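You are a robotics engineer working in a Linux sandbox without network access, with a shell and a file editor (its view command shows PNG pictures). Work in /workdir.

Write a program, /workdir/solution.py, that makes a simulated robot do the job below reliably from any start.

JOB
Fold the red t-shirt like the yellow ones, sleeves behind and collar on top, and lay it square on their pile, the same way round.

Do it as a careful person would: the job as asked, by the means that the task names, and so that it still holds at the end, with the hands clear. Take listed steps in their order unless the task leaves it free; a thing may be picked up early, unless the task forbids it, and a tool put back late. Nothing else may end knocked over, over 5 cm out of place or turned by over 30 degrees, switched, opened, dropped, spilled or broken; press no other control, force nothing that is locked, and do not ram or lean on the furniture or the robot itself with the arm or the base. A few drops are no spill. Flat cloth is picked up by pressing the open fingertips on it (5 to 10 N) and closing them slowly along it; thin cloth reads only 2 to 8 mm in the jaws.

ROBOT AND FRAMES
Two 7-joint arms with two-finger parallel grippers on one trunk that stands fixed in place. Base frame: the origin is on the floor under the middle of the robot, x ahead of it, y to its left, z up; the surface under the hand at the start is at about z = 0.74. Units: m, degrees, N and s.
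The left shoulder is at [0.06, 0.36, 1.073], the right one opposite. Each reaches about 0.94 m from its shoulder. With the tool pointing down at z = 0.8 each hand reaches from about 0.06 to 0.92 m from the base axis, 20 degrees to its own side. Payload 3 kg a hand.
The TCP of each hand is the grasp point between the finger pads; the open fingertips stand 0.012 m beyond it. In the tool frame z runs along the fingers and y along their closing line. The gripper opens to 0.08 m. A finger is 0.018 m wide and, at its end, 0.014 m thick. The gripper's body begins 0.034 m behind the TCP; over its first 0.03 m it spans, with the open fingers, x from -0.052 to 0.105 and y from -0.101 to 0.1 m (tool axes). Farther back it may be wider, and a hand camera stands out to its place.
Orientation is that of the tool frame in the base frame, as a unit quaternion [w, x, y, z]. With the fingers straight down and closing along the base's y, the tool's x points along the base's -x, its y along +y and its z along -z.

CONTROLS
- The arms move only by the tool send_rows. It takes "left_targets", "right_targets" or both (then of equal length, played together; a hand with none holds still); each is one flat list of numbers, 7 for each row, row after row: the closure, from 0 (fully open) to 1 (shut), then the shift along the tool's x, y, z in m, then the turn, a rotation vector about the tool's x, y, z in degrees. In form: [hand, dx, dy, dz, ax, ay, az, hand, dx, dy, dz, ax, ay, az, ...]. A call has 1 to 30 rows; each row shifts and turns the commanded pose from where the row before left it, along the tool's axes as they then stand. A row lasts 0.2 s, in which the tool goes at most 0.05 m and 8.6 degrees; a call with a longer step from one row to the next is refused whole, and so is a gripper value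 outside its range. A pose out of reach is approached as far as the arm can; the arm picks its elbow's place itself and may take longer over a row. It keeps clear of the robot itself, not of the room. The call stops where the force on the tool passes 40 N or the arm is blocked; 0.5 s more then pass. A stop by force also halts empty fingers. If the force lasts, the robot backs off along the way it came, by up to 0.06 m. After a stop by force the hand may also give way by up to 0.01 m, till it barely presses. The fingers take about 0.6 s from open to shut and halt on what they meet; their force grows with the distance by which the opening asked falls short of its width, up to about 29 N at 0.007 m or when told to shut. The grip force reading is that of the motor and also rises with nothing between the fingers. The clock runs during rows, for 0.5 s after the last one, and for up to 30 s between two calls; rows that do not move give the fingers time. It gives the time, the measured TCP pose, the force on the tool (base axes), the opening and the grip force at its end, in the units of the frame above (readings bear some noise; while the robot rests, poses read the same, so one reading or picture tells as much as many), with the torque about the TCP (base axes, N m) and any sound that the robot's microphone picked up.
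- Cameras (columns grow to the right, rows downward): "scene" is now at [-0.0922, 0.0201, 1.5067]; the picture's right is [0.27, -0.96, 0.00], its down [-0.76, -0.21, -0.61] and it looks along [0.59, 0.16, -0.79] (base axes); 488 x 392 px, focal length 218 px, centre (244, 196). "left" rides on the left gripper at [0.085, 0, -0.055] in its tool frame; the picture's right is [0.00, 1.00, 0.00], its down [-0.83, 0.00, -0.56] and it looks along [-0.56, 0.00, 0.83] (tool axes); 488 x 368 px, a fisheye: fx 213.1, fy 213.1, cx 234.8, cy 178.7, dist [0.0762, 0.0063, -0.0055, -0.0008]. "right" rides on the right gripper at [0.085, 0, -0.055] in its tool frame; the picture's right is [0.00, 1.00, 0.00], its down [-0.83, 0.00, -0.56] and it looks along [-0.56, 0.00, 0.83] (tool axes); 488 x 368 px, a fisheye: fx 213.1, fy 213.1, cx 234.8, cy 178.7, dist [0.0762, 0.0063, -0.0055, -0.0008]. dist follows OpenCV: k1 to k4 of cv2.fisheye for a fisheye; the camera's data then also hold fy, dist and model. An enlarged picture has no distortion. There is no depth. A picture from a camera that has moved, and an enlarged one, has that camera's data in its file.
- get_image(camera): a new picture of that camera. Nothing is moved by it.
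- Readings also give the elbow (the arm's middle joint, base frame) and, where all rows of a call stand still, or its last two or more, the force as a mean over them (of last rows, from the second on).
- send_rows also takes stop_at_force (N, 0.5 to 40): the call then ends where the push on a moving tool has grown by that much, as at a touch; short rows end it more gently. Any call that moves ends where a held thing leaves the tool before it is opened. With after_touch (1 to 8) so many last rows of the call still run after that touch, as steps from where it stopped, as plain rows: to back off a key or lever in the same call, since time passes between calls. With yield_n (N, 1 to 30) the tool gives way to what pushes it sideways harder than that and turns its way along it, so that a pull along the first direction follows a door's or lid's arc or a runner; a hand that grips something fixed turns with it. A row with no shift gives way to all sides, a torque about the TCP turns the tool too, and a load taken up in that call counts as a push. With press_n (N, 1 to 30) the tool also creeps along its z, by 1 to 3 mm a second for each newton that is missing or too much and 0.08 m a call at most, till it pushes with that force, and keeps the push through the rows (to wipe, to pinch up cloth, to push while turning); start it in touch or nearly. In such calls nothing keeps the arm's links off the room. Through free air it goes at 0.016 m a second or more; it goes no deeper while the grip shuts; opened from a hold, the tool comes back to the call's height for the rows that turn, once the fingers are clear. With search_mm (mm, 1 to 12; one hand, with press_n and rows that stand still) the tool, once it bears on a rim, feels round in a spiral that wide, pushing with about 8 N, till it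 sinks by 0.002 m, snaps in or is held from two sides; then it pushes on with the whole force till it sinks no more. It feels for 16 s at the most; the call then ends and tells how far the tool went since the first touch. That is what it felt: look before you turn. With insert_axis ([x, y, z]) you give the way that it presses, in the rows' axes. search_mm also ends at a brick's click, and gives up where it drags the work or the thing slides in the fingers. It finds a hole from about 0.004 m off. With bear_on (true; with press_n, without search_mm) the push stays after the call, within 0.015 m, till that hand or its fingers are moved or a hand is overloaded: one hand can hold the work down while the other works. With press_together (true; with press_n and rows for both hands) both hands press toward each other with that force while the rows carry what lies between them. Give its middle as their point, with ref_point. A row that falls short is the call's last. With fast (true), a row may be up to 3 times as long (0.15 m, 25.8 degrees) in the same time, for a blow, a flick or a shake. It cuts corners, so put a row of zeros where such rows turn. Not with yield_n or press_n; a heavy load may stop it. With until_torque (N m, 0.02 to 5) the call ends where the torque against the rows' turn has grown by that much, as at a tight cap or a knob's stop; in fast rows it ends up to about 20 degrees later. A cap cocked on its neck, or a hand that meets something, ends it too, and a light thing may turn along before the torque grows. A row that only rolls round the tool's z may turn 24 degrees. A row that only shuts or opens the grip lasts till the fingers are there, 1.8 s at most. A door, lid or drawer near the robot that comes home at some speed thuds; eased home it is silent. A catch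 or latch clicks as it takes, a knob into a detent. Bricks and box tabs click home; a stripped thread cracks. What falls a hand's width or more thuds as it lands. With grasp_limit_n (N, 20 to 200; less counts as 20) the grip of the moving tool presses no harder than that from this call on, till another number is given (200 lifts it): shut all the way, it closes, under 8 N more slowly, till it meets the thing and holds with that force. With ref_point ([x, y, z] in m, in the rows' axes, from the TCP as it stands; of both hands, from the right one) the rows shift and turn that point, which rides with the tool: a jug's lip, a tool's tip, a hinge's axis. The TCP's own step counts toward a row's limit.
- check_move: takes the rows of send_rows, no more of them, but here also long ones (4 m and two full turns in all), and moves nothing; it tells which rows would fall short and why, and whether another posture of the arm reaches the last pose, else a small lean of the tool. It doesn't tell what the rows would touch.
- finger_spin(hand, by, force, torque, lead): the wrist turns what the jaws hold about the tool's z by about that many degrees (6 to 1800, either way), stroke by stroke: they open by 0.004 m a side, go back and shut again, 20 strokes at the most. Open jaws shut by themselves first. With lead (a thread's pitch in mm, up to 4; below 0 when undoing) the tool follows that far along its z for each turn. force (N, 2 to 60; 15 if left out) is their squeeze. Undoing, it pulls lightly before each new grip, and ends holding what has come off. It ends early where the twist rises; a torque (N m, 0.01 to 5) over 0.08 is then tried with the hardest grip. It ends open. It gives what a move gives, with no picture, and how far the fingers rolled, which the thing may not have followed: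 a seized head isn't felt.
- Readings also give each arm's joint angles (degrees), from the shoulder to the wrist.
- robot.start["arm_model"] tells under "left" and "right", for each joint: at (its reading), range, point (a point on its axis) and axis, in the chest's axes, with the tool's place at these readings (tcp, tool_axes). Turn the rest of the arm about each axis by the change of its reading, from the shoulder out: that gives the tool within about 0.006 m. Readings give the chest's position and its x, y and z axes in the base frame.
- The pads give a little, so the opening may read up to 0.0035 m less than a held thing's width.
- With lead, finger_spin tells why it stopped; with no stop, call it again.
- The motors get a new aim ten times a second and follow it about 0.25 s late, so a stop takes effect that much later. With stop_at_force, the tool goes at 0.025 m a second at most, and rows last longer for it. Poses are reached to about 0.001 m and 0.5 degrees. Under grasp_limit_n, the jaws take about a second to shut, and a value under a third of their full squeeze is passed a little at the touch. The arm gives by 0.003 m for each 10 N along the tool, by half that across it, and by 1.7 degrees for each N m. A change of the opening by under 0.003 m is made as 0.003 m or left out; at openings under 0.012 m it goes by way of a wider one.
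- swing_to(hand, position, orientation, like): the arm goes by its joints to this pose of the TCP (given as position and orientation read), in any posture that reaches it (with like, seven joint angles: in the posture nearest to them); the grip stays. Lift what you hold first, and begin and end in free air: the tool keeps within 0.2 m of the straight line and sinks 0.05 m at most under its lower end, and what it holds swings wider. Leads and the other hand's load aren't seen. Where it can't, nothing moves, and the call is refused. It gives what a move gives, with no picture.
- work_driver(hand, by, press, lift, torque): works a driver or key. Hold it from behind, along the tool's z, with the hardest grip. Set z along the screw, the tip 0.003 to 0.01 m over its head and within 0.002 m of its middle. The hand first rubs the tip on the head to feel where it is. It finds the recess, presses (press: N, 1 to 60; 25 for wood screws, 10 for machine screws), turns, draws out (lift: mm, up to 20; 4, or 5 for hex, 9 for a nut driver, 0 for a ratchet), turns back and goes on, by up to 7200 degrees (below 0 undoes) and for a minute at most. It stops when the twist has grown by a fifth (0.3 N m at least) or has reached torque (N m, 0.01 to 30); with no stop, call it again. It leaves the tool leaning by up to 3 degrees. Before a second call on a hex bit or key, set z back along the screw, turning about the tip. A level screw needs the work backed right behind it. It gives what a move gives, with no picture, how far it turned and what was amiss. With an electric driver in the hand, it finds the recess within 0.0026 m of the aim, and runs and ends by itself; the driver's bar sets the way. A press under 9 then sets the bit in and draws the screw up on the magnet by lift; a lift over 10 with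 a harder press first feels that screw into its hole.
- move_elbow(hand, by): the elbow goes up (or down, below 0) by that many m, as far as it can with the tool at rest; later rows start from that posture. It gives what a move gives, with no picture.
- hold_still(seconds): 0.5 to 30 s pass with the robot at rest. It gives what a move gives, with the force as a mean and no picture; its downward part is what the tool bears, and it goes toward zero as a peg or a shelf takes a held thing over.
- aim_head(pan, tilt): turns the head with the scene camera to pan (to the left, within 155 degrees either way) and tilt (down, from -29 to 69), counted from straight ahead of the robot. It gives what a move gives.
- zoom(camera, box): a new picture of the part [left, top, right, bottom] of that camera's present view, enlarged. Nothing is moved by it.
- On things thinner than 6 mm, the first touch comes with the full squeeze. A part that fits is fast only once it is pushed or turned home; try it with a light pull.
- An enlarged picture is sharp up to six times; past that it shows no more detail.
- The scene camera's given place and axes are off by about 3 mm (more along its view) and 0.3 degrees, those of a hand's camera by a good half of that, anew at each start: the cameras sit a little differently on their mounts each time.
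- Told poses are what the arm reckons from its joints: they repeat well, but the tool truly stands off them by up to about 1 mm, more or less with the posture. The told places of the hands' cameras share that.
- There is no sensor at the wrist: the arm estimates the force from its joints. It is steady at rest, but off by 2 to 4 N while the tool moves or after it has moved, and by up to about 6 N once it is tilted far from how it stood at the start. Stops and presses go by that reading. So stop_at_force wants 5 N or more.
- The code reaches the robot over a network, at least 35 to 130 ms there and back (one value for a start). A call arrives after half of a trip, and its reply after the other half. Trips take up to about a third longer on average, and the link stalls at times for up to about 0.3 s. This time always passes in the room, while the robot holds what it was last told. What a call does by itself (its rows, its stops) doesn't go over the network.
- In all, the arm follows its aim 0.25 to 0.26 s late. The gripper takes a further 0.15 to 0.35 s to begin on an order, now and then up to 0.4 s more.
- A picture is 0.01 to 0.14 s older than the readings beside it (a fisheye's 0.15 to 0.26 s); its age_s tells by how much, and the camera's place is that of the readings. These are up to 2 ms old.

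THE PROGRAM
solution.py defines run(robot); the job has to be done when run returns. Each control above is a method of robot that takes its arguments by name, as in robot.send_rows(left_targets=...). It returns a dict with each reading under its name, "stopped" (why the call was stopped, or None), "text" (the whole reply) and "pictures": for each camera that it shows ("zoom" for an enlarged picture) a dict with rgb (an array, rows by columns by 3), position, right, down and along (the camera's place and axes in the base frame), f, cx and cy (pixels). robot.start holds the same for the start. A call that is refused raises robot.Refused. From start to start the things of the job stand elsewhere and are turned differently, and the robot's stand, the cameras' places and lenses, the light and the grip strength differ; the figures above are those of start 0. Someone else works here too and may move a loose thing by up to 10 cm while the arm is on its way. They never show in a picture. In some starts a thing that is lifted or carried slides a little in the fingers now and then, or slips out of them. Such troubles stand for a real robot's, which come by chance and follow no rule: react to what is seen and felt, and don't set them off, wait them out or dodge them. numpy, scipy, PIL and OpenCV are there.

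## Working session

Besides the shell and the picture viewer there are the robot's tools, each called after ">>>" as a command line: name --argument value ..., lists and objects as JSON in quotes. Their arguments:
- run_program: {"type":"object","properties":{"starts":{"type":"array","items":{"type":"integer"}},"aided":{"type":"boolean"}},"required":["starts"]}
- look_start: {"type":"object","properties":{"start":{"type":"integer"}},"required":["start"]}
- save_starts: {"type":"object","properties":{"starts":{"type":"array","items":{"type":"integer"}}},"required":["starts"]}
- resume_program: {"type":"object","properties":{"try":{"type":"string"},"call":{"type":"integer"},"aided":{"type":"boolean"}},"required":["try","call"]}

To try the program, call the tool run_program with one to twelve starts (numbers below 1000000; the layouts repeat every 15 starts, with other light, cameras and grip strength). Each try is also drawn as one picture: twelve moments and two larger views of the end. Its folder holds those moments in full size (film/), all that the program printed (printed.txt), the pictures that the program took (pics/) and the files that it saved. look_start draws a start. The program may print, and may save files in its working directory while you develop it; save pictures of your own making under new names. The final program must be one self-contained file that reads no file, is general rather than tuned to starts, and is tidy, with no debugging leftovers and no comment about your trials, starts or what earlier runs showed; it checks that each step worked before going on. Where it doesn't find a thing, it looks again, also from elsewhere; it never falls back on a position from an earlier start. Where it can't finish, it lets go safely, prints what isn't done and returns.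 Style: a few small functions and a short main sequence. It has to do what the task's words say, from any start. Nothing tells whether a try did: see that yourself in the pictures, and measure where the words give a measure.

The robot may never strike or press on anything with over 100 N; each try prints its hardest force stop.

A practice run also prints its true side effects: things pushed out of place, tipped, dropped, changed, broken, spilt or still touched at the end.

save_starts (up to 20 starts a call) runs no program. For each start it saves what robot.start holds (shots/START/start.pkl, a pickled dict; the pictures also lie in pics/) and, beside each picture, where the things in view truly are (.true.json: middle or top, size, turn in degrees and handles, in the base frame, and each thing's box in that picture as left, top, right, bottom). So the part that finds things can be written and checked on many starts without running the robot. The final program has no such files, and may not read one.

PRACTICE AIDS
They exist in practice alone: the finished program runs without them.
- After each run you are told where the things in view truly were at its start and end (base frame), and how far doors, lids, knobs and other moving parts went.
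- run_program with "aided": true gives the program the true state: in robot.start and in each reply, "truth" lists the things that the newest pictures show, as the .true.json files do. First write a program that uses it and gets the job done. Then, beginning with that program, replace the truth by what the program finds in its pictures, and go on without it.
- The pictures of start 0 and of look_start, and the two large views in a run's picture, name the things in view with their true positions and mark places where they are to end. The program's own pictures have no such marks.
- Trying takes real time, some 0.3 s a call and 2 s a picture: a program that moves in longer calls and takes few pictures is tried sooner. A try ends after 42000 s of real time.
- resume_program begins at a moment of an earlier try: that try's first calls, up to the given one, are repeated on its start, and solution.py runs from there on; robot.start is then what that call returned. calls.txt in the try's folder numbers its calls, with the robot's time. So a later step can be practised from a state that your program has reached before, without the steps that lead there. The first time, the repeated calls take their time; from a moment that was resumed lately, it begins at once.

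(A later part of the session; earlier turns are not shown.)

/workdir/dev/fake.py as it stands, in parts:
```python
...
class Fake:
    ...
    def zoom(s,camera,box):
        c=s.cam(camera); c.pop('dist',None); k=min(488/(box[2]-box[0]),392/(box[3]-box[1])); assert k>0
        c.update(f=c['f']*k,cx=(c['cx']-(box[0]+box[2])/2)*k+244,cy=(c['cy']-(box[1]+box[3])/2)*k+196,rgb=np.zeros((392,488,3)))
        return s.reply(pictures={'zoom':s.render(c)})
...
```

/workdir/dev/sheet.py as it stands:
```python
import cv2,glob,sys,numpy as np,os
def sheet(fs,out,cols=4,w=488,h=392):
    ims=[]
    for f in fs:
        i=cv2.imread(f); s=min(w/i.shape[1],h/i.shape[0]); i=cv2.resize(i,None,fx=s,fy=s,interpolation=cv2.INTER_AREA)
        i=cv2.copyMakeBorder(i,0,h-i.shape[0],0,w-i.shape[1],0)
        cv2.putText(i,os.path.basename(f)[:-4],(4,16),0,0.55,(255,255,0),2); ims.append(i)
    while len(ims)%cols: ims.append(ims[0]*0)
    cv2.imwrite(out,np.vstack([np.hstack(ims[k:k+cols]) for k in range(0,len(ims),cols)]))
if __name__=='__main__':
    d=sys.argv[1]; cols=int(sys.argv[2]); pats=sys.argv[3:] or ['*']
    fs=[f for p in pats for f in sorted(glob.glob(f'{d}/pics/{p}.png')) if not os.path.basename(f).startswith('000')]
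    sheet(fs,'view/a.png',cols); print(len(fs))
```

```bash
cd /workdir; ls runs/006_start2/pics/*.png | xargs -n1 basename | tr '\n' ' '; for s in 2 6 7 0 5 10 12 14; do echo; echo "== $s"; grep -E "widths|carry" runs/006_start$s/log.txt; grep -A2 -E "^\[pinched" runs/006_start$s/log.txt | grep -oE "(left|right)|w=[0-9.]+ g=[0-9.]+" | tr '\n' ' ';  grep -oE "^\[[a-z]+\] t=[0-9.]+ real=[0-9]+" runs/006_start$s/log.txt | tail -1; grep -h "stop=[^N]" runs/006_start$s/log.txt; done
python3 - <<'EOF'
import sys,glob; sys.path.insert(0,'dev')
from sheet import sheet
fs=[]
for s in (2,6,0,5,10,12,14):
    z=sorted(glob.glob(f'runs/006_start{s}/pics/*zoom.png')); fs+=[z[i] for i in (2,3,4,5,7)]
sheet(fs,'view/a.png',5,w=350,h=280)
EOF
```

```text
000_left.png 000_right.png 000_scene.png 001_scene.png 002_zoom.png 004_left.png 005_right.png 013_scene.png 014_zoom.png 016_right.png 017_left.png 025_scene.png 026_zoom.png 028_left.png 029_right.png 034_left.png 037_left.png 041_scene.png 042_zoom.png 043_scene.png 046_right.png 050_right.png 053_zoom.png 056_zoom.png 057_left.png 059_zoom.png 060_right.png 062_right.png 067_zoom.png 070_zoom.png 
== 2
widths [0.2661 0.2641 0.2601 0.327  0.2511] len 0.4443860519439686 -0.6537828982532474
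widths [0.1941 0.1951 0.192  0.1861 0.1851] len 0.4413963027408922 -0.8875541173116304
carry 180.0 359.7013923529149 185.0 89.70139235291492 -174.70139235291492 size 0.23084637748647913 0.20014842206600042
left w=0.0037 g=27.1 right w=0.0022 g=7.8 left w=0.0022 g=27.1 right w=0.0037 g=26.8 left w=0.0038 g=3.5 right w=0.0018 g=27.3 left w=0.0253 g=0.0 right w=0.0102 g=26.0 [released] t=80.3 real=2413

== 6
widths [0.2357 0.247  0.2547 0.3308 0.2425] len 0.44029418666256526 8.512000390877596
widths [0.157  0.1751 0.1864 0.1808 0.1768] len 0.43856981583451693 8.646521775304215
carry 0.0 191.4276535136766 12.0 101.4276535136766 -179.4276535136766 size 0.24338646004124853 0.20049876750194762
left w=0.005 g=7.5 right w=0.0038 g=5.1 left w=0.0043 g=3.4 right w=0.0038 g=29.7 left w=0.0023 g=29.8 right w=0.0 g=21.2 left w=0.0254 g=0.2 right w=0.0049 g=3.3 [released] t=79.0 real=2152

== 7
widths [0.2466 0.2554 0.2579 0.3303 0.2537] len 0.448960901127725 23.359832291121513
left w=0.0035 g=38.4 right w=0.0035 g=38.2 left w=0.0035 g=8.3 right w=0.0032 g=37.9 [released] t=31.6 real=857

== 0
widths [0.2694 0.2685 0.2627 0.3301 0.2612] len 0.44801478492284386 5.594762848951454
widths [0.1986 0.2021 0.1967 0.1916 0.1922] len 0.44488327497168634 5.530291851069954
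carry 90.0 275.59205023119 75.0 185.59205023119 -200.59205023119 size 0.224938723725154 0.20573681162113427
left w=0.0052 g=6.6 right w=0.0026 g=5.2 left w=0.0044 g=6.2 right w=0.0052 g=4.1 left w=0.0026 g=5.1 right w=0.0067 g=11.4 left w=0.0248 g=0.1 right w=0.0074 g=14.3 [released] t=83.3 real=2150

== 5
widths [0.2627 0.264  0.2596 0.3271 0.2423] len 0.4429185371368836 3.6439108952611647
widths [0.1914 0.1967 0.1916 0.1866 0.1825] len 0.4410466343189531 2.999058134835167
carry 180.0 182.59001559068707 -170.0 92.59001559068707 -172.59001559068707 size 0.22166176395281056 0.19465076532483633
left w=0.0047 g=12.1 right w=0.0016 g=45.0 left w=0.0035 g=4.2 right w=0.0055 g=5.7 left w=0.0027 g=45.6 right w=0.0062 g=12.1 left w=0.0246 g=0.1 right w=0.007 g=14.9 [released] t=88.0 real=2933

== 10
widths [0.2472 0.2544 0.2572 0.3282 0.2564] len 0.44935913824486406 -1.9342833427678627
widths [0.1781 0.1883 0.1901 0.1834 0.1781] len 0.44724991665469327 -2.314709110536967
carry 0.0 -1.602187471853668 -18.0 88.39781252814633 -196.39781252814635 size 0.22840701116871998 0.19083450498044457
left w=0.0048 g=9.7 right w=0.0023 g=34.8 left w=0.004 g=6.2 right w=0.0046 g=3.6 left w=0.0046 g=7.2 right w=0.0049 g=35.1 left w=0.0248 g=0.0 right w=0.0039 g=7.0 [released] t=87.5 real=2335

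== 12
widths [0.2464 0.2544 0.2572 0.3325 0.245 ] len 0.44251633469224144 2.0571433030090134
widths [0.1721 0.1833 0.1883 0.1833 0.1803] len 0.4384721552877548 1.829652696295014
carry 90.0 92.52490078753608 -79.0 2.524900787536069 8.475099212463931 size 0.22489807633338887 0.18987379885842695
left w=0.0041 g=22.4 right w=0.0043 g=27.2 left w=0.0036 g=7.0 right w=0.0038 g=26.6 left w=0.0031 g=6.1 right w=0.0043 g=6.5 left w=0.0251 g=0.1 right w=0.0077 g=18.3 [released] t=83.6 real=2186

== 14
widths [0.2684 0.2685 0.2675 0.3334 0.2686] len 0.45140948860239993 -2.7416630381778404
widths [0.1994 0.2044 0.2001 0.192  0.1774] len 0.4367503899887068 2.323268064820425
carry 138.71665833625002 141.97490940305016 -159.71665833625002 51.97490940305016 -121.69156773930018 size 0.2279971311135479 0.20018295385968343
left w=0.0039 g=25.0 right w=0.0018 g=25.2 left w=0.0036 g=7.5 right w=0.0046 g=5.8 left w=0.0028 g=10.2 right w=0.0041 g=24.7 left w=0.0246 g=0.1 right w=0.007 g=9.9 [released] t=79.4 real=2152
```

View /workdir/view/a.png

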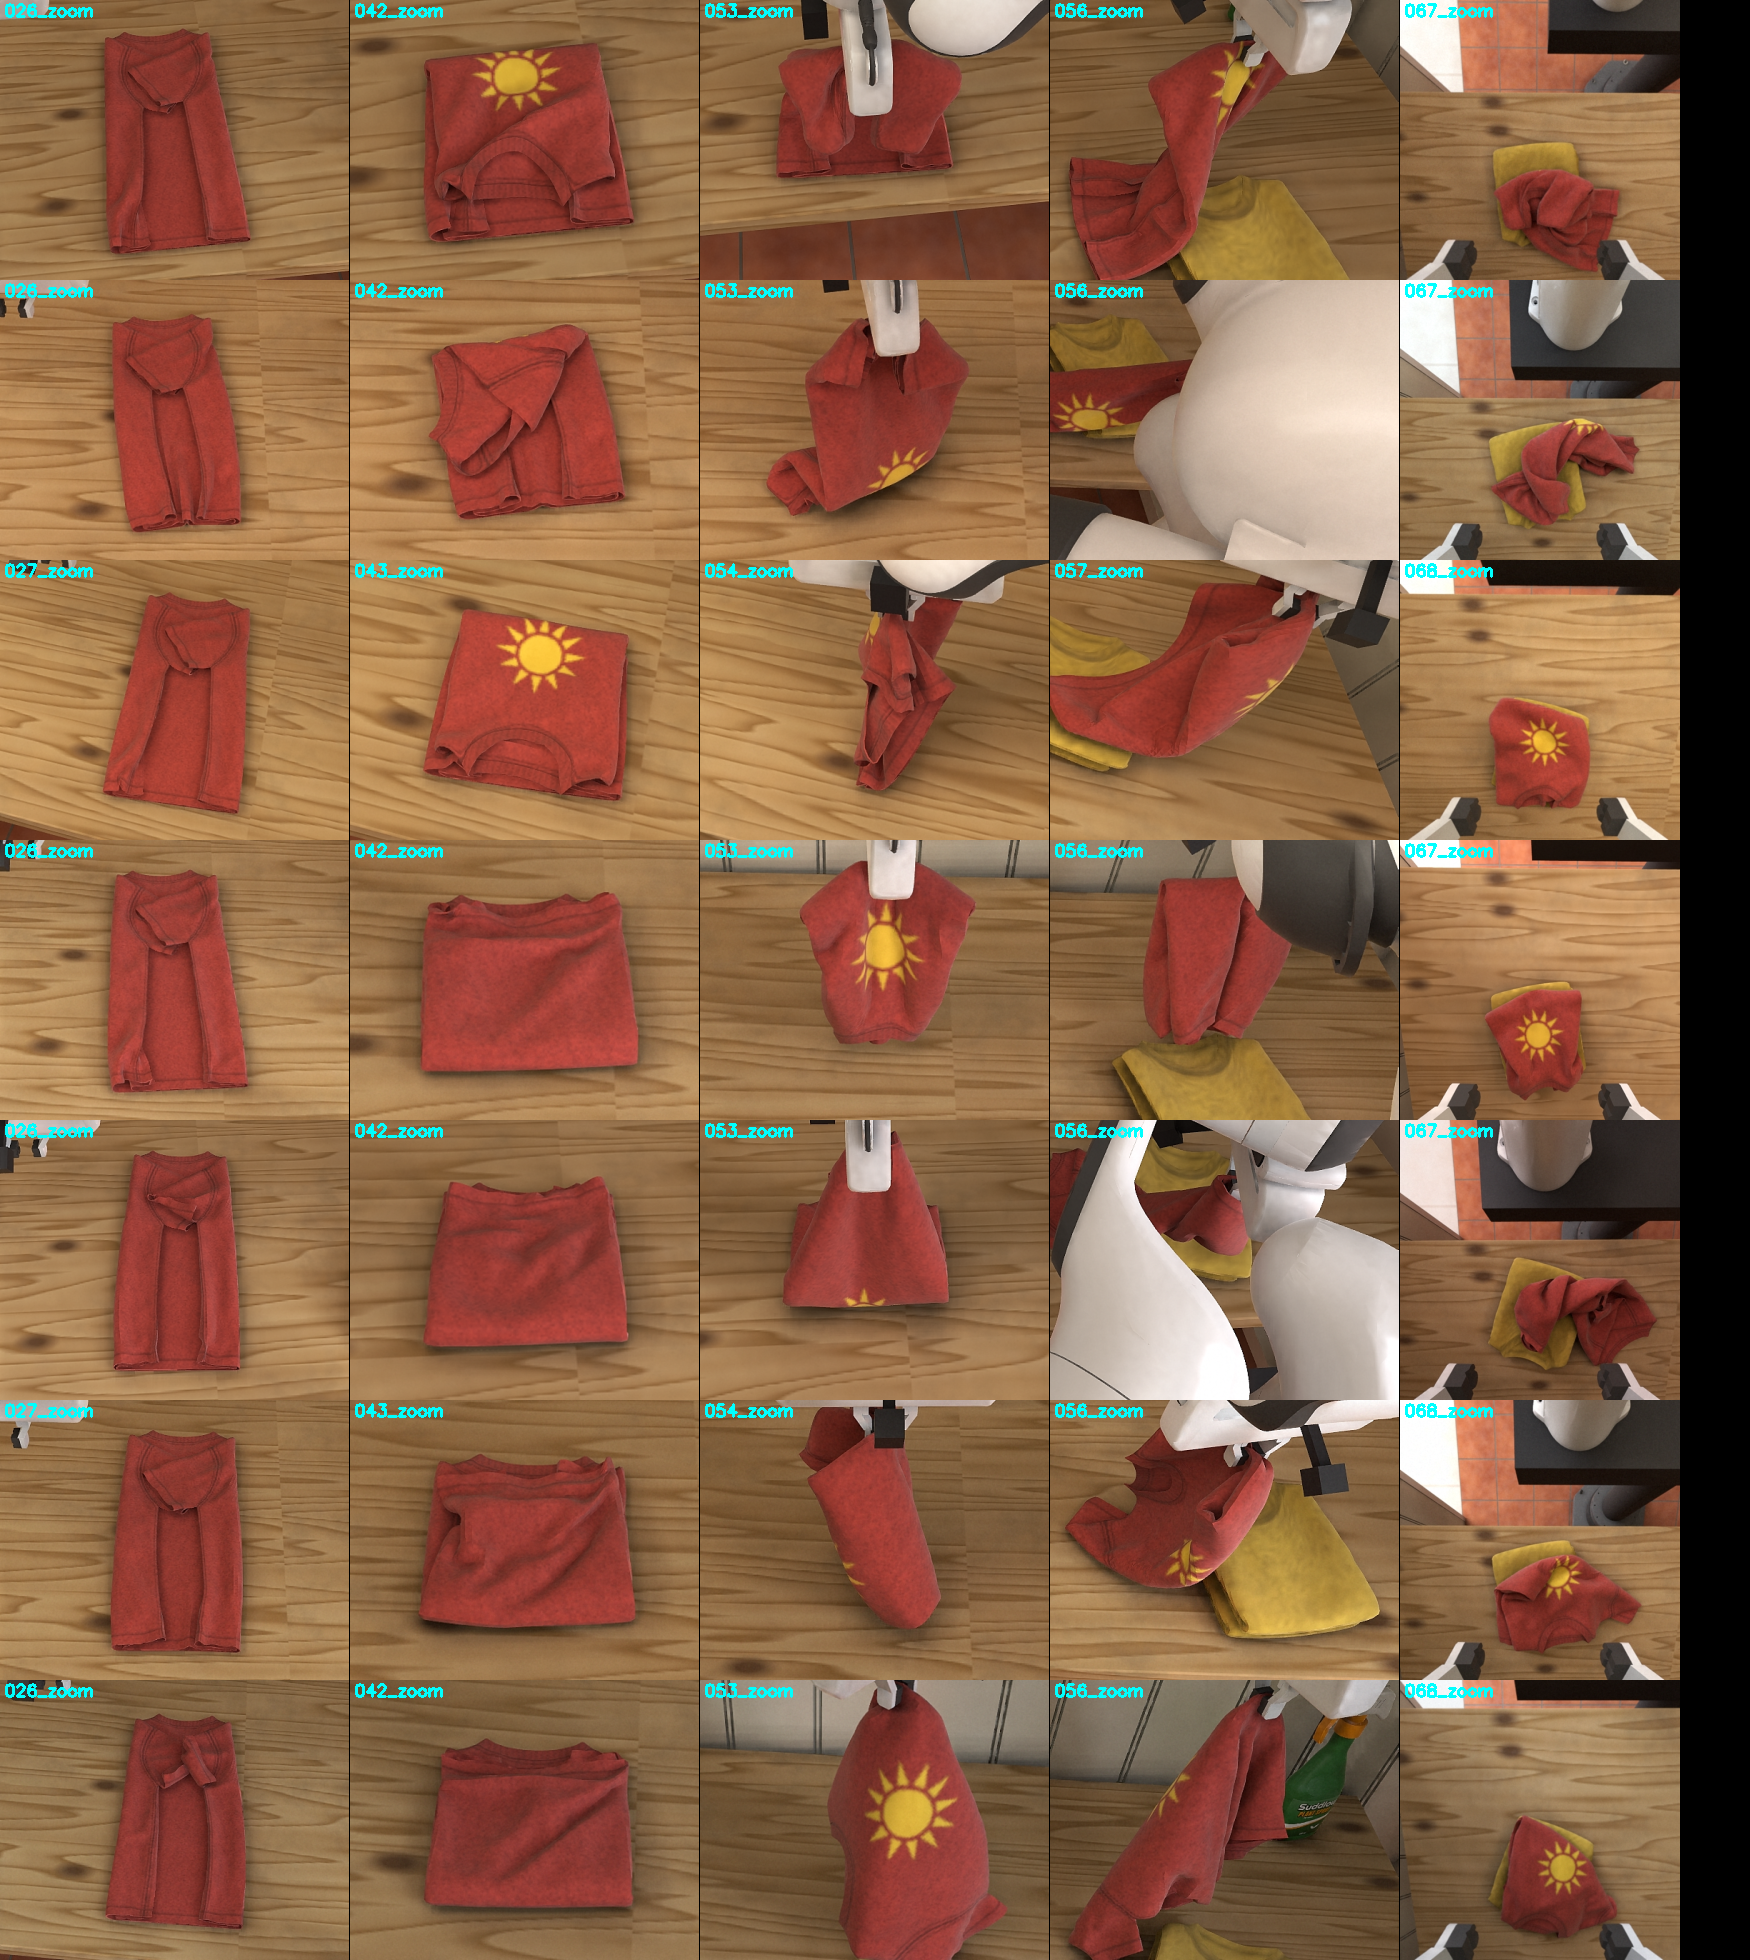

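```bash
cd /workdir; python3 - <<'EOF'
import sys,glob,cv2; sys.path.insert(0,'dev')
from sheet import sheet
fs=[]
for s in (2,0,5,12):
    r=sorted(glob.glob(f'runs/006_start{s}/pics/*right.png')); z=sorted(glob.glob(f'runs/006_start{s}/pics/*zoom.png'))
    for k,f in enumerate([r[-3],r[-2],r[-1]]):
        i=cv2.imread(f)[90:340,80:392]; g=f'/tmp/s{s}_{k}.png'; cv2.imwrite(g,i); fs.append(g)
    i=cv2.imread(z[-2]); h=i.shape[0]; g=f'/tmp/s{s}_end.png'; cv2.imwrite(g,i[h//2-20:,100:400]); fs.append(g)
sheet(fs,'view/a.png',4,w=430,h=345)
EOF
for s in 2 6 0 10; do echo == $s; grep -A2 -E "^\[(pinched|mid|down|released)" runs/006_start$s/log.txt | sed -n 19,30p | cut -c1-150; done; cat runs/006_start0/calls.txt | sed -n 30,42p
```

```text
== 2
    right p=[ 0.6234 -0.0358  0.8752] F=[0.4, -0.6, -1.7] w=0.0195 g=0.0 q=[14.3, 32.6, 17.1, 104.3, -12.9, 44.8, 9.8]
--
[pinched] t=40.8 real=1017 stop=None 
    left p=[0.7132 0.0017 0.7578] F=[4.7, 0.6, 7.1] w=0.0038 g=3.5 q=[13.7, 60.3, 18.4, 76.2, -12.7, 42.1, -59.3] 
    right p=[ 0.7115 -0.1403  0.7572] F=[0.9, -2.2, 7.4] w=0.0018 g=27.3 q=[3.9, 50.7, 15.1, 93.9, -7.3, 34.3, -69.7]
[mid] t=43.6 real=1123 stop=None 
    left p=[0.5169 0.0043 0.8832] F=[4.3, 0.8, 2.0] w=0.0022 g=26.9 q=[8.8, 21.8, 27.8, 124.7, -6.1, 31.4, -51.4] 
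    right p=[ 0.5224 -0.1385  0.8788] F=[-0.5, -0.2, 1.3] w=0.0018 g=27.3 q=[-2.1, 12.8, 26.0, 137.5, 3.4, 27.6, -68.9]
[down] t=45.9 real=1228 stop=None 
    left p=[0.3796 0.006  0.7744] F=[0.3, 1.3, 2.5] w=0.0022 g=27.5 q=[24.2, 25.9, 18.4, 143.1, -15.5, 6.8, -35.3] 
    right p=[ 0.3907 -0.1354  0.7744] F=[-0.5, -1.5, 2.0] w=0.0018 g=26.8 q=[10.4, 19.5, 20.2, 156.5, 1.5, 0.7, -61.4]
[released] t=50.3 real=1368 stop=None 
== 6
    right p=[0.6184 0.0983 0.8748] F=[0.3, 0.5, -1.3] w=0.0196 g=0.0 q=[27.1, 44.9, 15.8, 82.6, -13.3, 54.5, 6.0]
--
[pinched] t=41.6 real=1083 stop=None 
    left p=[0.7083 0.1381 0.7569] F=[3.3, 0.5, 6.7] w=0.0023 g=29.8 q=[3.8, 50.1, 15.4, 95.4, -8.6, 32.3, -60.9] 
    right p=[0.7298 0.0114 0.7574] F=[3.3, 0.6, 7.0] w=0.0 g=21.2 q=[15.4, 65.2, 18.6, 66.2, -12.6, 48.0, -67.2]
[mid] t=44.3 real=1194 stop=None 
    left p=[0.5223 0.1099 0.8771] F=[-0.8, -0.9, -1.4] w=0.0023 g=30.2 q=[0.8, 14.7, 26.0, 135.7, 0.5, 26.6, -56.2] 
    right p=[ 0.5429 -0.0159  0.8768] F=[0.7, 0.1, -0.6] w=0.0 g=21.6 q=[7.4, 24.8, 27.1, 120.8, -6.8, 33.7, -61.0]
[down] t=46.6 real=1277 stop=None 
    left p=[0.3925 0.0904 0.7746] F=[1.0, -0.5, 0.9] w=0.0023 g=29.9 q=[18.4, 21.5, 16.1, 152.1, -8.0, 1.4, -40.5] 
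    right p=[ 0.4135 -0.0369  0.7736] F=[-1.0, 0.7, -0.2] w=0.0 g=21.0 q=[16.7, 26.5, 20.6, 141.9, -12.9, 9.5, -50.9]
[released] t=49.6 real=1380 stop=None 
== 0
    right p=[0.6062 0.1296 0.8749] F=[0.2, -0.3, -0.5] w=0.02 g=0.0 q=[30.6, 46.7, 15.1, 79.2, -13.0, 55.7, 13.1]
--
[pinched] t=42.2 real=875 stop=None 
    left p=[0.6846 0.1804 0.7571] F=[1.3, 0.3, 6.8] w=0.0026 g=5.1 q=[-2.8, 46.3, 18.2, 104.0, -11.7, 29.2, -64.4] 
    right p=[0.6986 0.0273 0.7576] F=[2.8, 1.3, 6.7] w=0.0067 g=11.4 q=[17.4, 60.6, 17.0, 75.0, -10.0, 43.0, -62.8]
[mid] t=44.8 real=988 stop=None 
    left p=[0.4907 0.1627 0.8814] F=[0.2, -0.4, 0.4] w=0.0026 g=4.5 q=[-10.8, 7.2, 33.9, 145.4, 6.5, 24.8, -67.2] 
    right p=[0.5081 0.0094 0.8784] F=[0.2, 0.3, 0.8] w=0.0067 g=11.4 q=[12.6, 22.2, 25.6, 124.3, -4.2, 31.3, -55.8]
[down] t=47.1 real=1082 stop=None 
    left p=[0.3541 0.1484 0.7754] F=[-1.8, 0.3, 1.5] w=0.0026 g=4.9 q=[10.2, 16.9, 22.6, 163.0, 5.4, -3.5, -58.0] 
    right p=[ 0.3747 -0.0039  0.7748] F=[0.6, 0.4, 3.9] w=0.0067 g=10.9 q=[24.2, 25.7, 19.5, 143.2, -10.5, 7.7, -43.7]
[released] t=51.4 real=1227 stop=None 
== 10
    right p=[0.6078 0.0333 0.8753] F=[-0.3, 0.0, -0.9] w=0.0204 g=0.0 q=[23.6, 36.0, 13.7, 97.7, -10.7, 47.4, 13.2]
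--
[pinched] t=46.8 real=1220 stop=None 
    left p=[0.3389 0.0692 0.7573] F=[-2.9, -0.6, 6.3] w=0.0046 g=7.2 q=[28.9, 23.1, 17.1, 154.8, 15.1, -2.7, -63.6] 
    right p=[ 0.3328 -0.0648  0.7578] F=[-1.2, 0.8, 7.5] w=0.0049 g=35.1 q=[33.5, 22.8, 16.5, 154.1, 28.0, -2.3, -67.3]
[mid] t=49.4 real=1317 stop=None 
    left p=[0.5391 0.0633 0.8832] F=[0.0, 0.0, -0.4] w=0.0038 g=4.7 q=[18.1, 17.9, 12.5, 127.2, 6.4, 31.8, -67.7] 
    right p=[ 0.5326 -0.073   0.8856] F=[-0.9, 0.4, -0.6] w=0.0048 g=34.8 q=[32.0, 15.7, -1.5, 129.5, 13.7, 31.2, -68.2]
[down] t=52.0 real=1407 stop=None 
    left p=[0.6782 0.0546 0.7743] F=[0.0, -0.4, 0.3] w=0.0038 g=4.8 q=[7.6, 49.5, 19.5, 94.7, -11.9, 35.0, -63.0] 
    right p=[ 0.6732 -0.0785  0.7745] F=[0.3, -0.2, 0.4] w=0.0049 g=35.1 q=[25.0, 45.2, -1.2, 98.4, 14.2, 33.8, -75.3]
[released] t=55.1 real=1548 stop=None 
30 47.1 s send_rows
31 47.2 s get_image
32 51.4 s send_rows
33 54.5 s send_rows
34 54.6 s get_image
35 54.8 s zoom
36 54.9 s get_image
37 58.1 s send_rows
38 61.3 s send_rows
39 61.4 s get_image
40 62.5 s send_rows
41 66.3 s send_rows
42 66.4 s get_image
```

View /workdir/view/a.png

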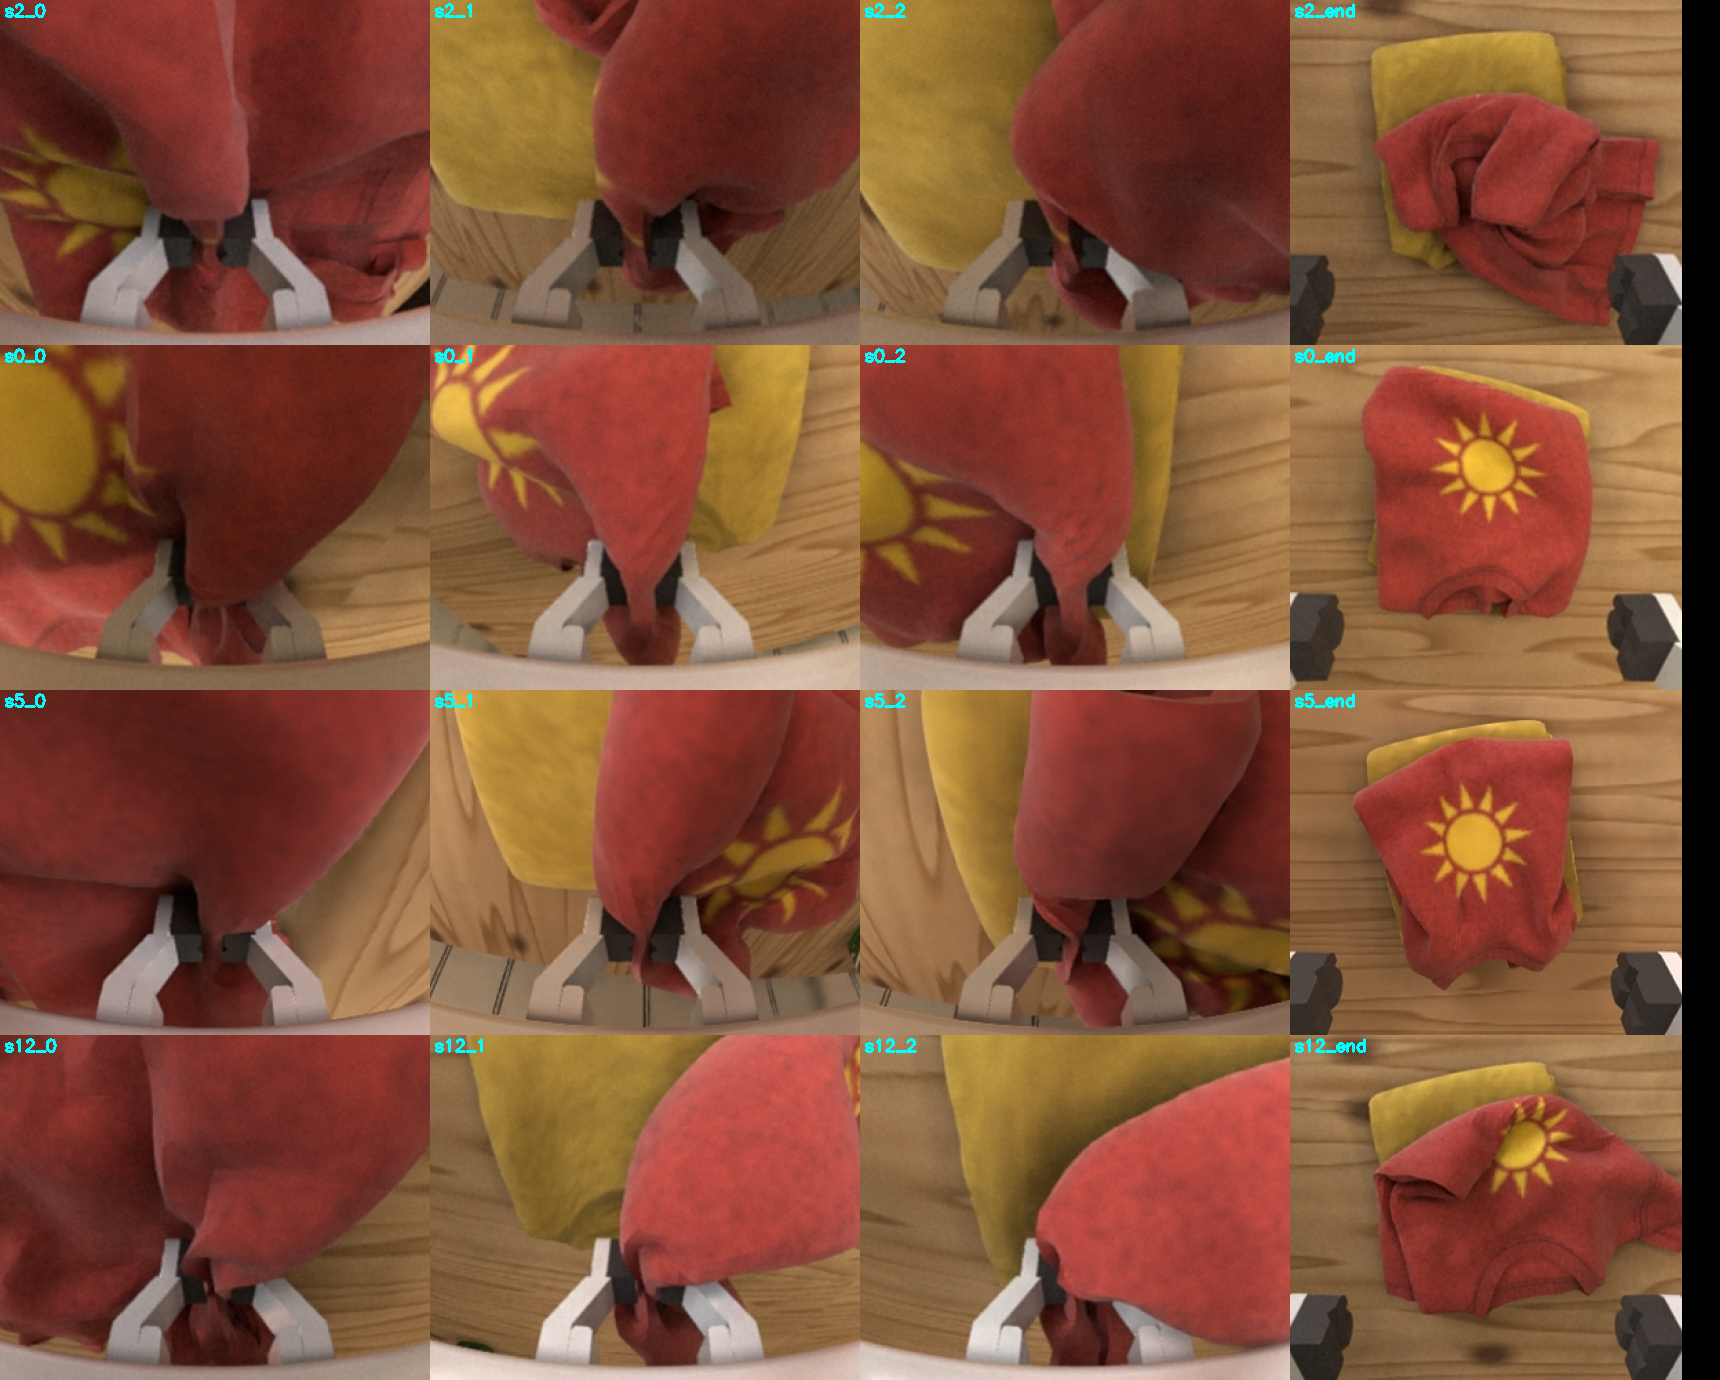

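```bash
cd /workdir; python3 - <<'EOF'
import sys,glob,cv2; sys.path.insert(0,'dev')
from sheet import sheet
fs=[]
for s in (6,7,10,12,0,14):
    z=sorted(glob.glob(f'runs/006_start{s}/pics/*zoom.png')); fs.append(z[1])
fs+=[sorted(glob.glob(f'runs/006_start7/pics/*zoom.png'))[2], 'runs/006_start6/pics/034_left.png']
sheet(fs,'view/a.png',4,w=440,h=354)
EOF
for s in 6 7 10 12 0 14; do echo == $s; sed -n 4,14p runs/006_start$s/log.txt | grep -E "right|^\[" | cut -c1-140; done
```

```text
== 6
shift right [0.005 0.004] 0.99
[pinched] t=7.4 real=154 stop=None 
    right p=[0.335  0.1552 0.7552] F=[-1.6, 3.0, 6.9] w=0.0038 g=5.1 q=[47.0, 38.6, 13.6, 116.9, -18.5, 26.3, 67.0]
[down] t=10.8 real=333 stop=None 
    right p=[0.3443 0.0806 0.7651] F=[0.5, 0.7, 1.6] w=0.0036 g=6.0 q=[41.8, 31.0, 13.0, 129.7, -18.6, 21.1, 63.1]
[released] t=13.8 real=453 stop=None 
    right p=[0.3493 0.04   0.8746] F=[-0.1, 0.8, -0.6] w=0.0196 g=0.1 q=[32.4, 11.1, 21.0, 138.7, -7.7, 31.2, 52.4]
== 7
shift right [ 0.003 -0.001] 0.99
[pinched] t=8.0 real=154 stop=None 
    right p=[0.2928 0.0182 0.7547] F=[0.8, 1.4, 6.7] w=0.0035 g=38.2 q=[39.4, 26.1, 13.5, 143.9, -27.5, 11.7, 54.7]
[down] t=11.4 real=341 stop=None 
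    right p=[ 0.3228 -0.052   0.7659] F=[2.8, 0.2, 0.7] w=0.0035 g=38.0 q=[32.1, 20.6, 11.6, 151.3, -27.9, 9.8, 47.2]
[released] t=14.4 real=451 stop=None 
    right p=[ 0.3391 -0.0885  0.875 ] F=[1.3, -0.6, -1.6] w=0.0197 g=0.2 q=[14.6, -4.2, 30.7, 158.2, 4.0, 25.7, 18.2]
== 10
shift right [ 0.003 -0.001] 0.991
[pinched] t=8.1 real=163 stop=None 
    right p=[0.3298 0.1407 0.7548] F=[0.0, 2.9, 6.6] w=0.0023 g=34.8 q=[46.7, 36.9, 13.3, 120.4, -19.2, 24.2, 77.5]
[down] t=11.7 real=353 stop=None 
    right p=[0.3266 0.0618 0.765 ] F=[0.1, -0.5, 1.8] w=0.0022 g=35.1 q=[41.9, 28.6, 12.9, 134.5, -19.3, 18.8, 73.7]
[released] t=14.7 real=461 stop=None 
    right p=[0.3246 0.0208 0.8736] F=[1.7, 0.9, -1.5] w=0.0202 g=0.1 q=[32.0, 7.2, 22.5, 144.3, -5.7, 29.4, 61.4]
== 12
shift right [0.001 0.007] 0.994
[pinched] t=7.4 real=138 stop=None 
    right p=[0.3775 0.1852 0.7547] F=[-0.5, 0.4, 5.3] w=0.0043 g=27.2 q=[46.2, 43.9, 13.4, 106.3, -17.9, 31.4, 69.0]
[down] t=11.2 real=316 stop=None 
    right p=[0.3797 0.1113 0.7643] F=[1.0, -0.5, -0.5] w=0.0043 g=26.9 q=[41.5, 35.7, 13.1, 120.1, -17.6, 26.6, 66.1]
[released] t=18.7 real=539 stop=None 
    right p=[0.3805 0.0701 0.8742] F=[-0.3, -0.7, -1.3] w=0.0203 g=0.0 q=[34.1, 17.1, 18.8, 129.6, -9.8, 35.1, 58.4]
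== 0
shift right [-0.001  0.006] 0.993
[pinched] t=8.3 real=134 stop=None 
    right p=[0.3029 0.1963 0.7548] F=[-1.1, 1.2, 7.9] w=0.0026 g=5.2 q=[51.6, 41.2, 14.0, 111.8, -19.3, 28.8, 72.1]
[down] t=11.3 real=274 stop=None 
    right p=[0.3122 0.1206 0.7655] F=[1.0, 0.4, 1.7] w=0.0026 g=5.1 q=[46.4, 32.9, 13.9, 125.9, -19.0, 23.5, 68.6]
[released] t=14.8 real=393 stop=None 
    right p=[0.3168 0.0811 0.8756] F=[0.0, 0.8, 0.2] w=0.0204 g=0.0 q=[37.7, 13.4, 21.4, 135.3, -9.0, 32.8, 59.1]
== 14
shift right [-0.01   0.005] 0.991
[pinched] t=7.2 real=157 stop=None 
    right p=[0.3078 0.1765 0.755 ] F=[1.5, 0.6, 7.1] w=0.0018 g=25.2 q=[50.8, 39.3, 13.3, 115.4, -18.4, 27.0, 79.6]
[down] t=10.6 real=324 stop=None 
    right p=[0.3049 0.0967 0.7631] F=[1.2, -0.9, -1.0] w=0.0018 g=25.3 q=[46.9, 30.7, 12.5, 130.8, -18.9, 20.4, 77.5]
[released] t=13.7 real=437 stop=None 
    right p=[0.3041 0.0568 0.8734] F=[0.1, -1.2, -1.0] w=0.0197 g=0.1 q=[38.0, 9.9, 21.0, 140.6, -7.3, 30.4, 67.0]
```

View /workdir/view/a.png

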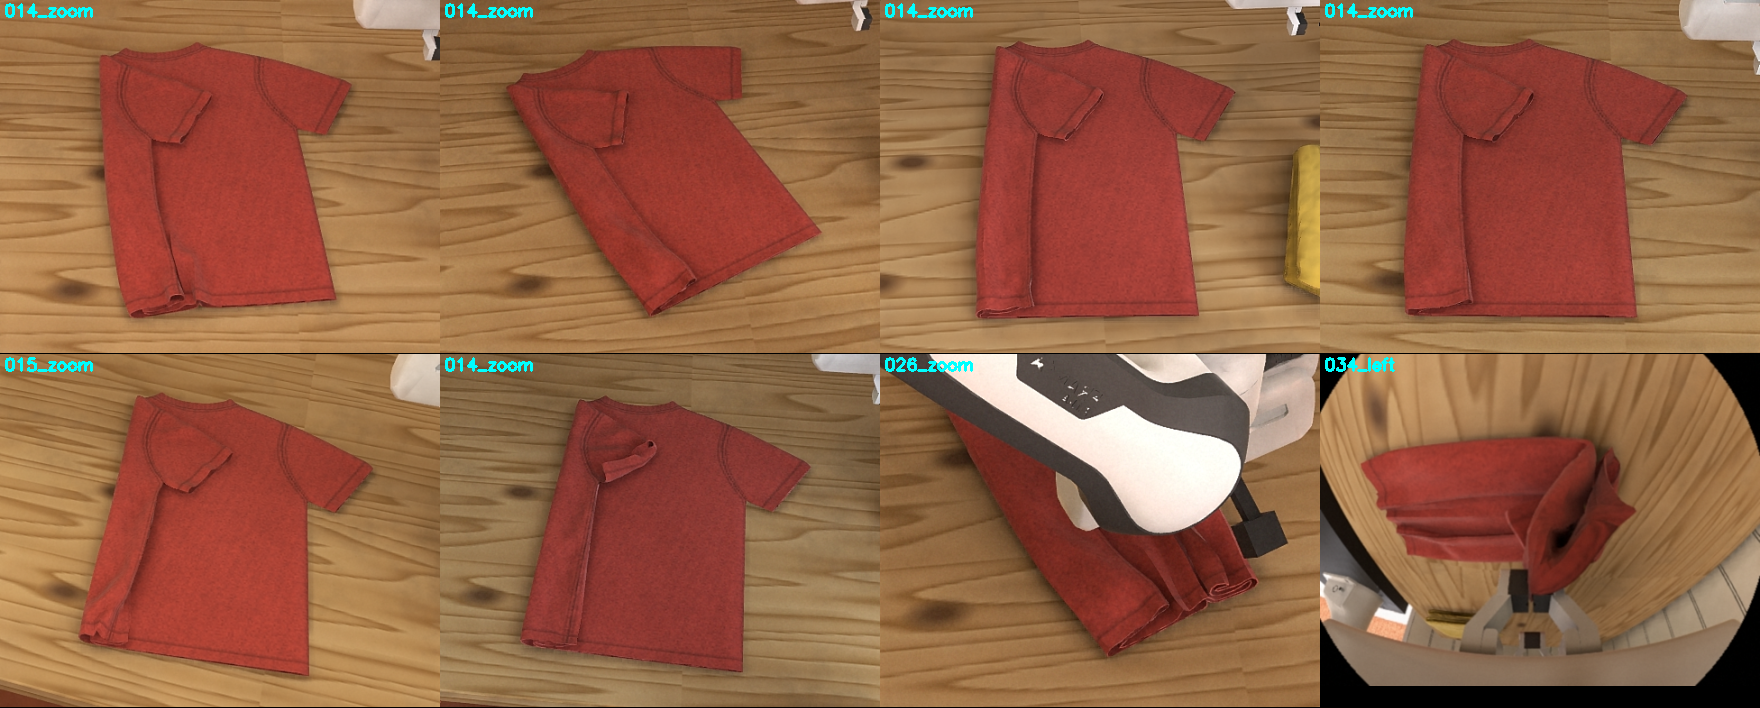

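```bash
cd /workdir; tail -12 runs/006_start7/log.txt | cut -c1-150; cat runs/006_start7/calls.txt | tail -8; python3 - <<'EOF'
import sys,glob,cv2; sys.path.insert(0,'dev')
from sheet import sheet
sheet(sorted(glob.glob('runs/006_start7/film/*.png'))[8:],'view/a.png',4,w=440,h=354)
EOF
```

```text
cuff 0.10408650248711426 -31.64562931507521 tip 0.3372752559347488 -0.25906486738698076
shift right [ 0.    -0.002] 0.996
shift left [ 0.005 -0.003] 0.987
[pinched] t=24.8 real=592 stop=None 
    left p=[ 0.3971 -0.2304  0.7547] F=[1.4, 2.0, 8.8] w=0.0035 g=8.3 q=[45.4, 51.0, 16.6, 92.9, -20.5, 39.0, 95.7] 
    right p=[ 0.7072 -0.1799  0.7547] F=[3.0, -2.5, 6.2] w=0.0032 g=37.9 q=[8.4, 48.4, 7.8, 95.7, -10.1, 36.4, 30.2]
[down] t=28.2 real=737 stop=None 
    left p=[ 0.366  -0.1592  0.764 ] F=[0.1, 1.2, 1.5] w=0.0035 g=7.8 q=[42.4, 39.9, 16.3, 112.8, -20.9, 30.1, 96.8] 
    right p=[0.6195 0.022  0.7659] F=[1.4, -0.7, 0.9] w=0.0032 g=38.5 q=[16.5, 49.9, 19.8, 94.1, -23.2, 39.9, -7.1]
[released] t=31.6 real=857 stop=None 
    left p=[ 0.3507 -0.1229  0.8742] F=[-1.9, 1.8, -0.4] w=0.0205 g=0.1 q=[36.5, 21.1, 22.3, 124.2, -13.1, 36.9, 91.4] 
    right p=[0.5867 0.0446 0.8754] F=[2.4, -1.1, -0.3] w=0.0203 g=0.2 q=[16.2, 36.3, 24.1, 100.1, -18.8, 47.6, -6.2]
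15 20.7 s get_image
16 21.7 s send_rows
17 24.8 s send_rows
18 28.2 s send_rows
19 31.6 s send_rows
20 34.7 s send_rows
21 34.8 s get_image
22 34.9 s zoom
```

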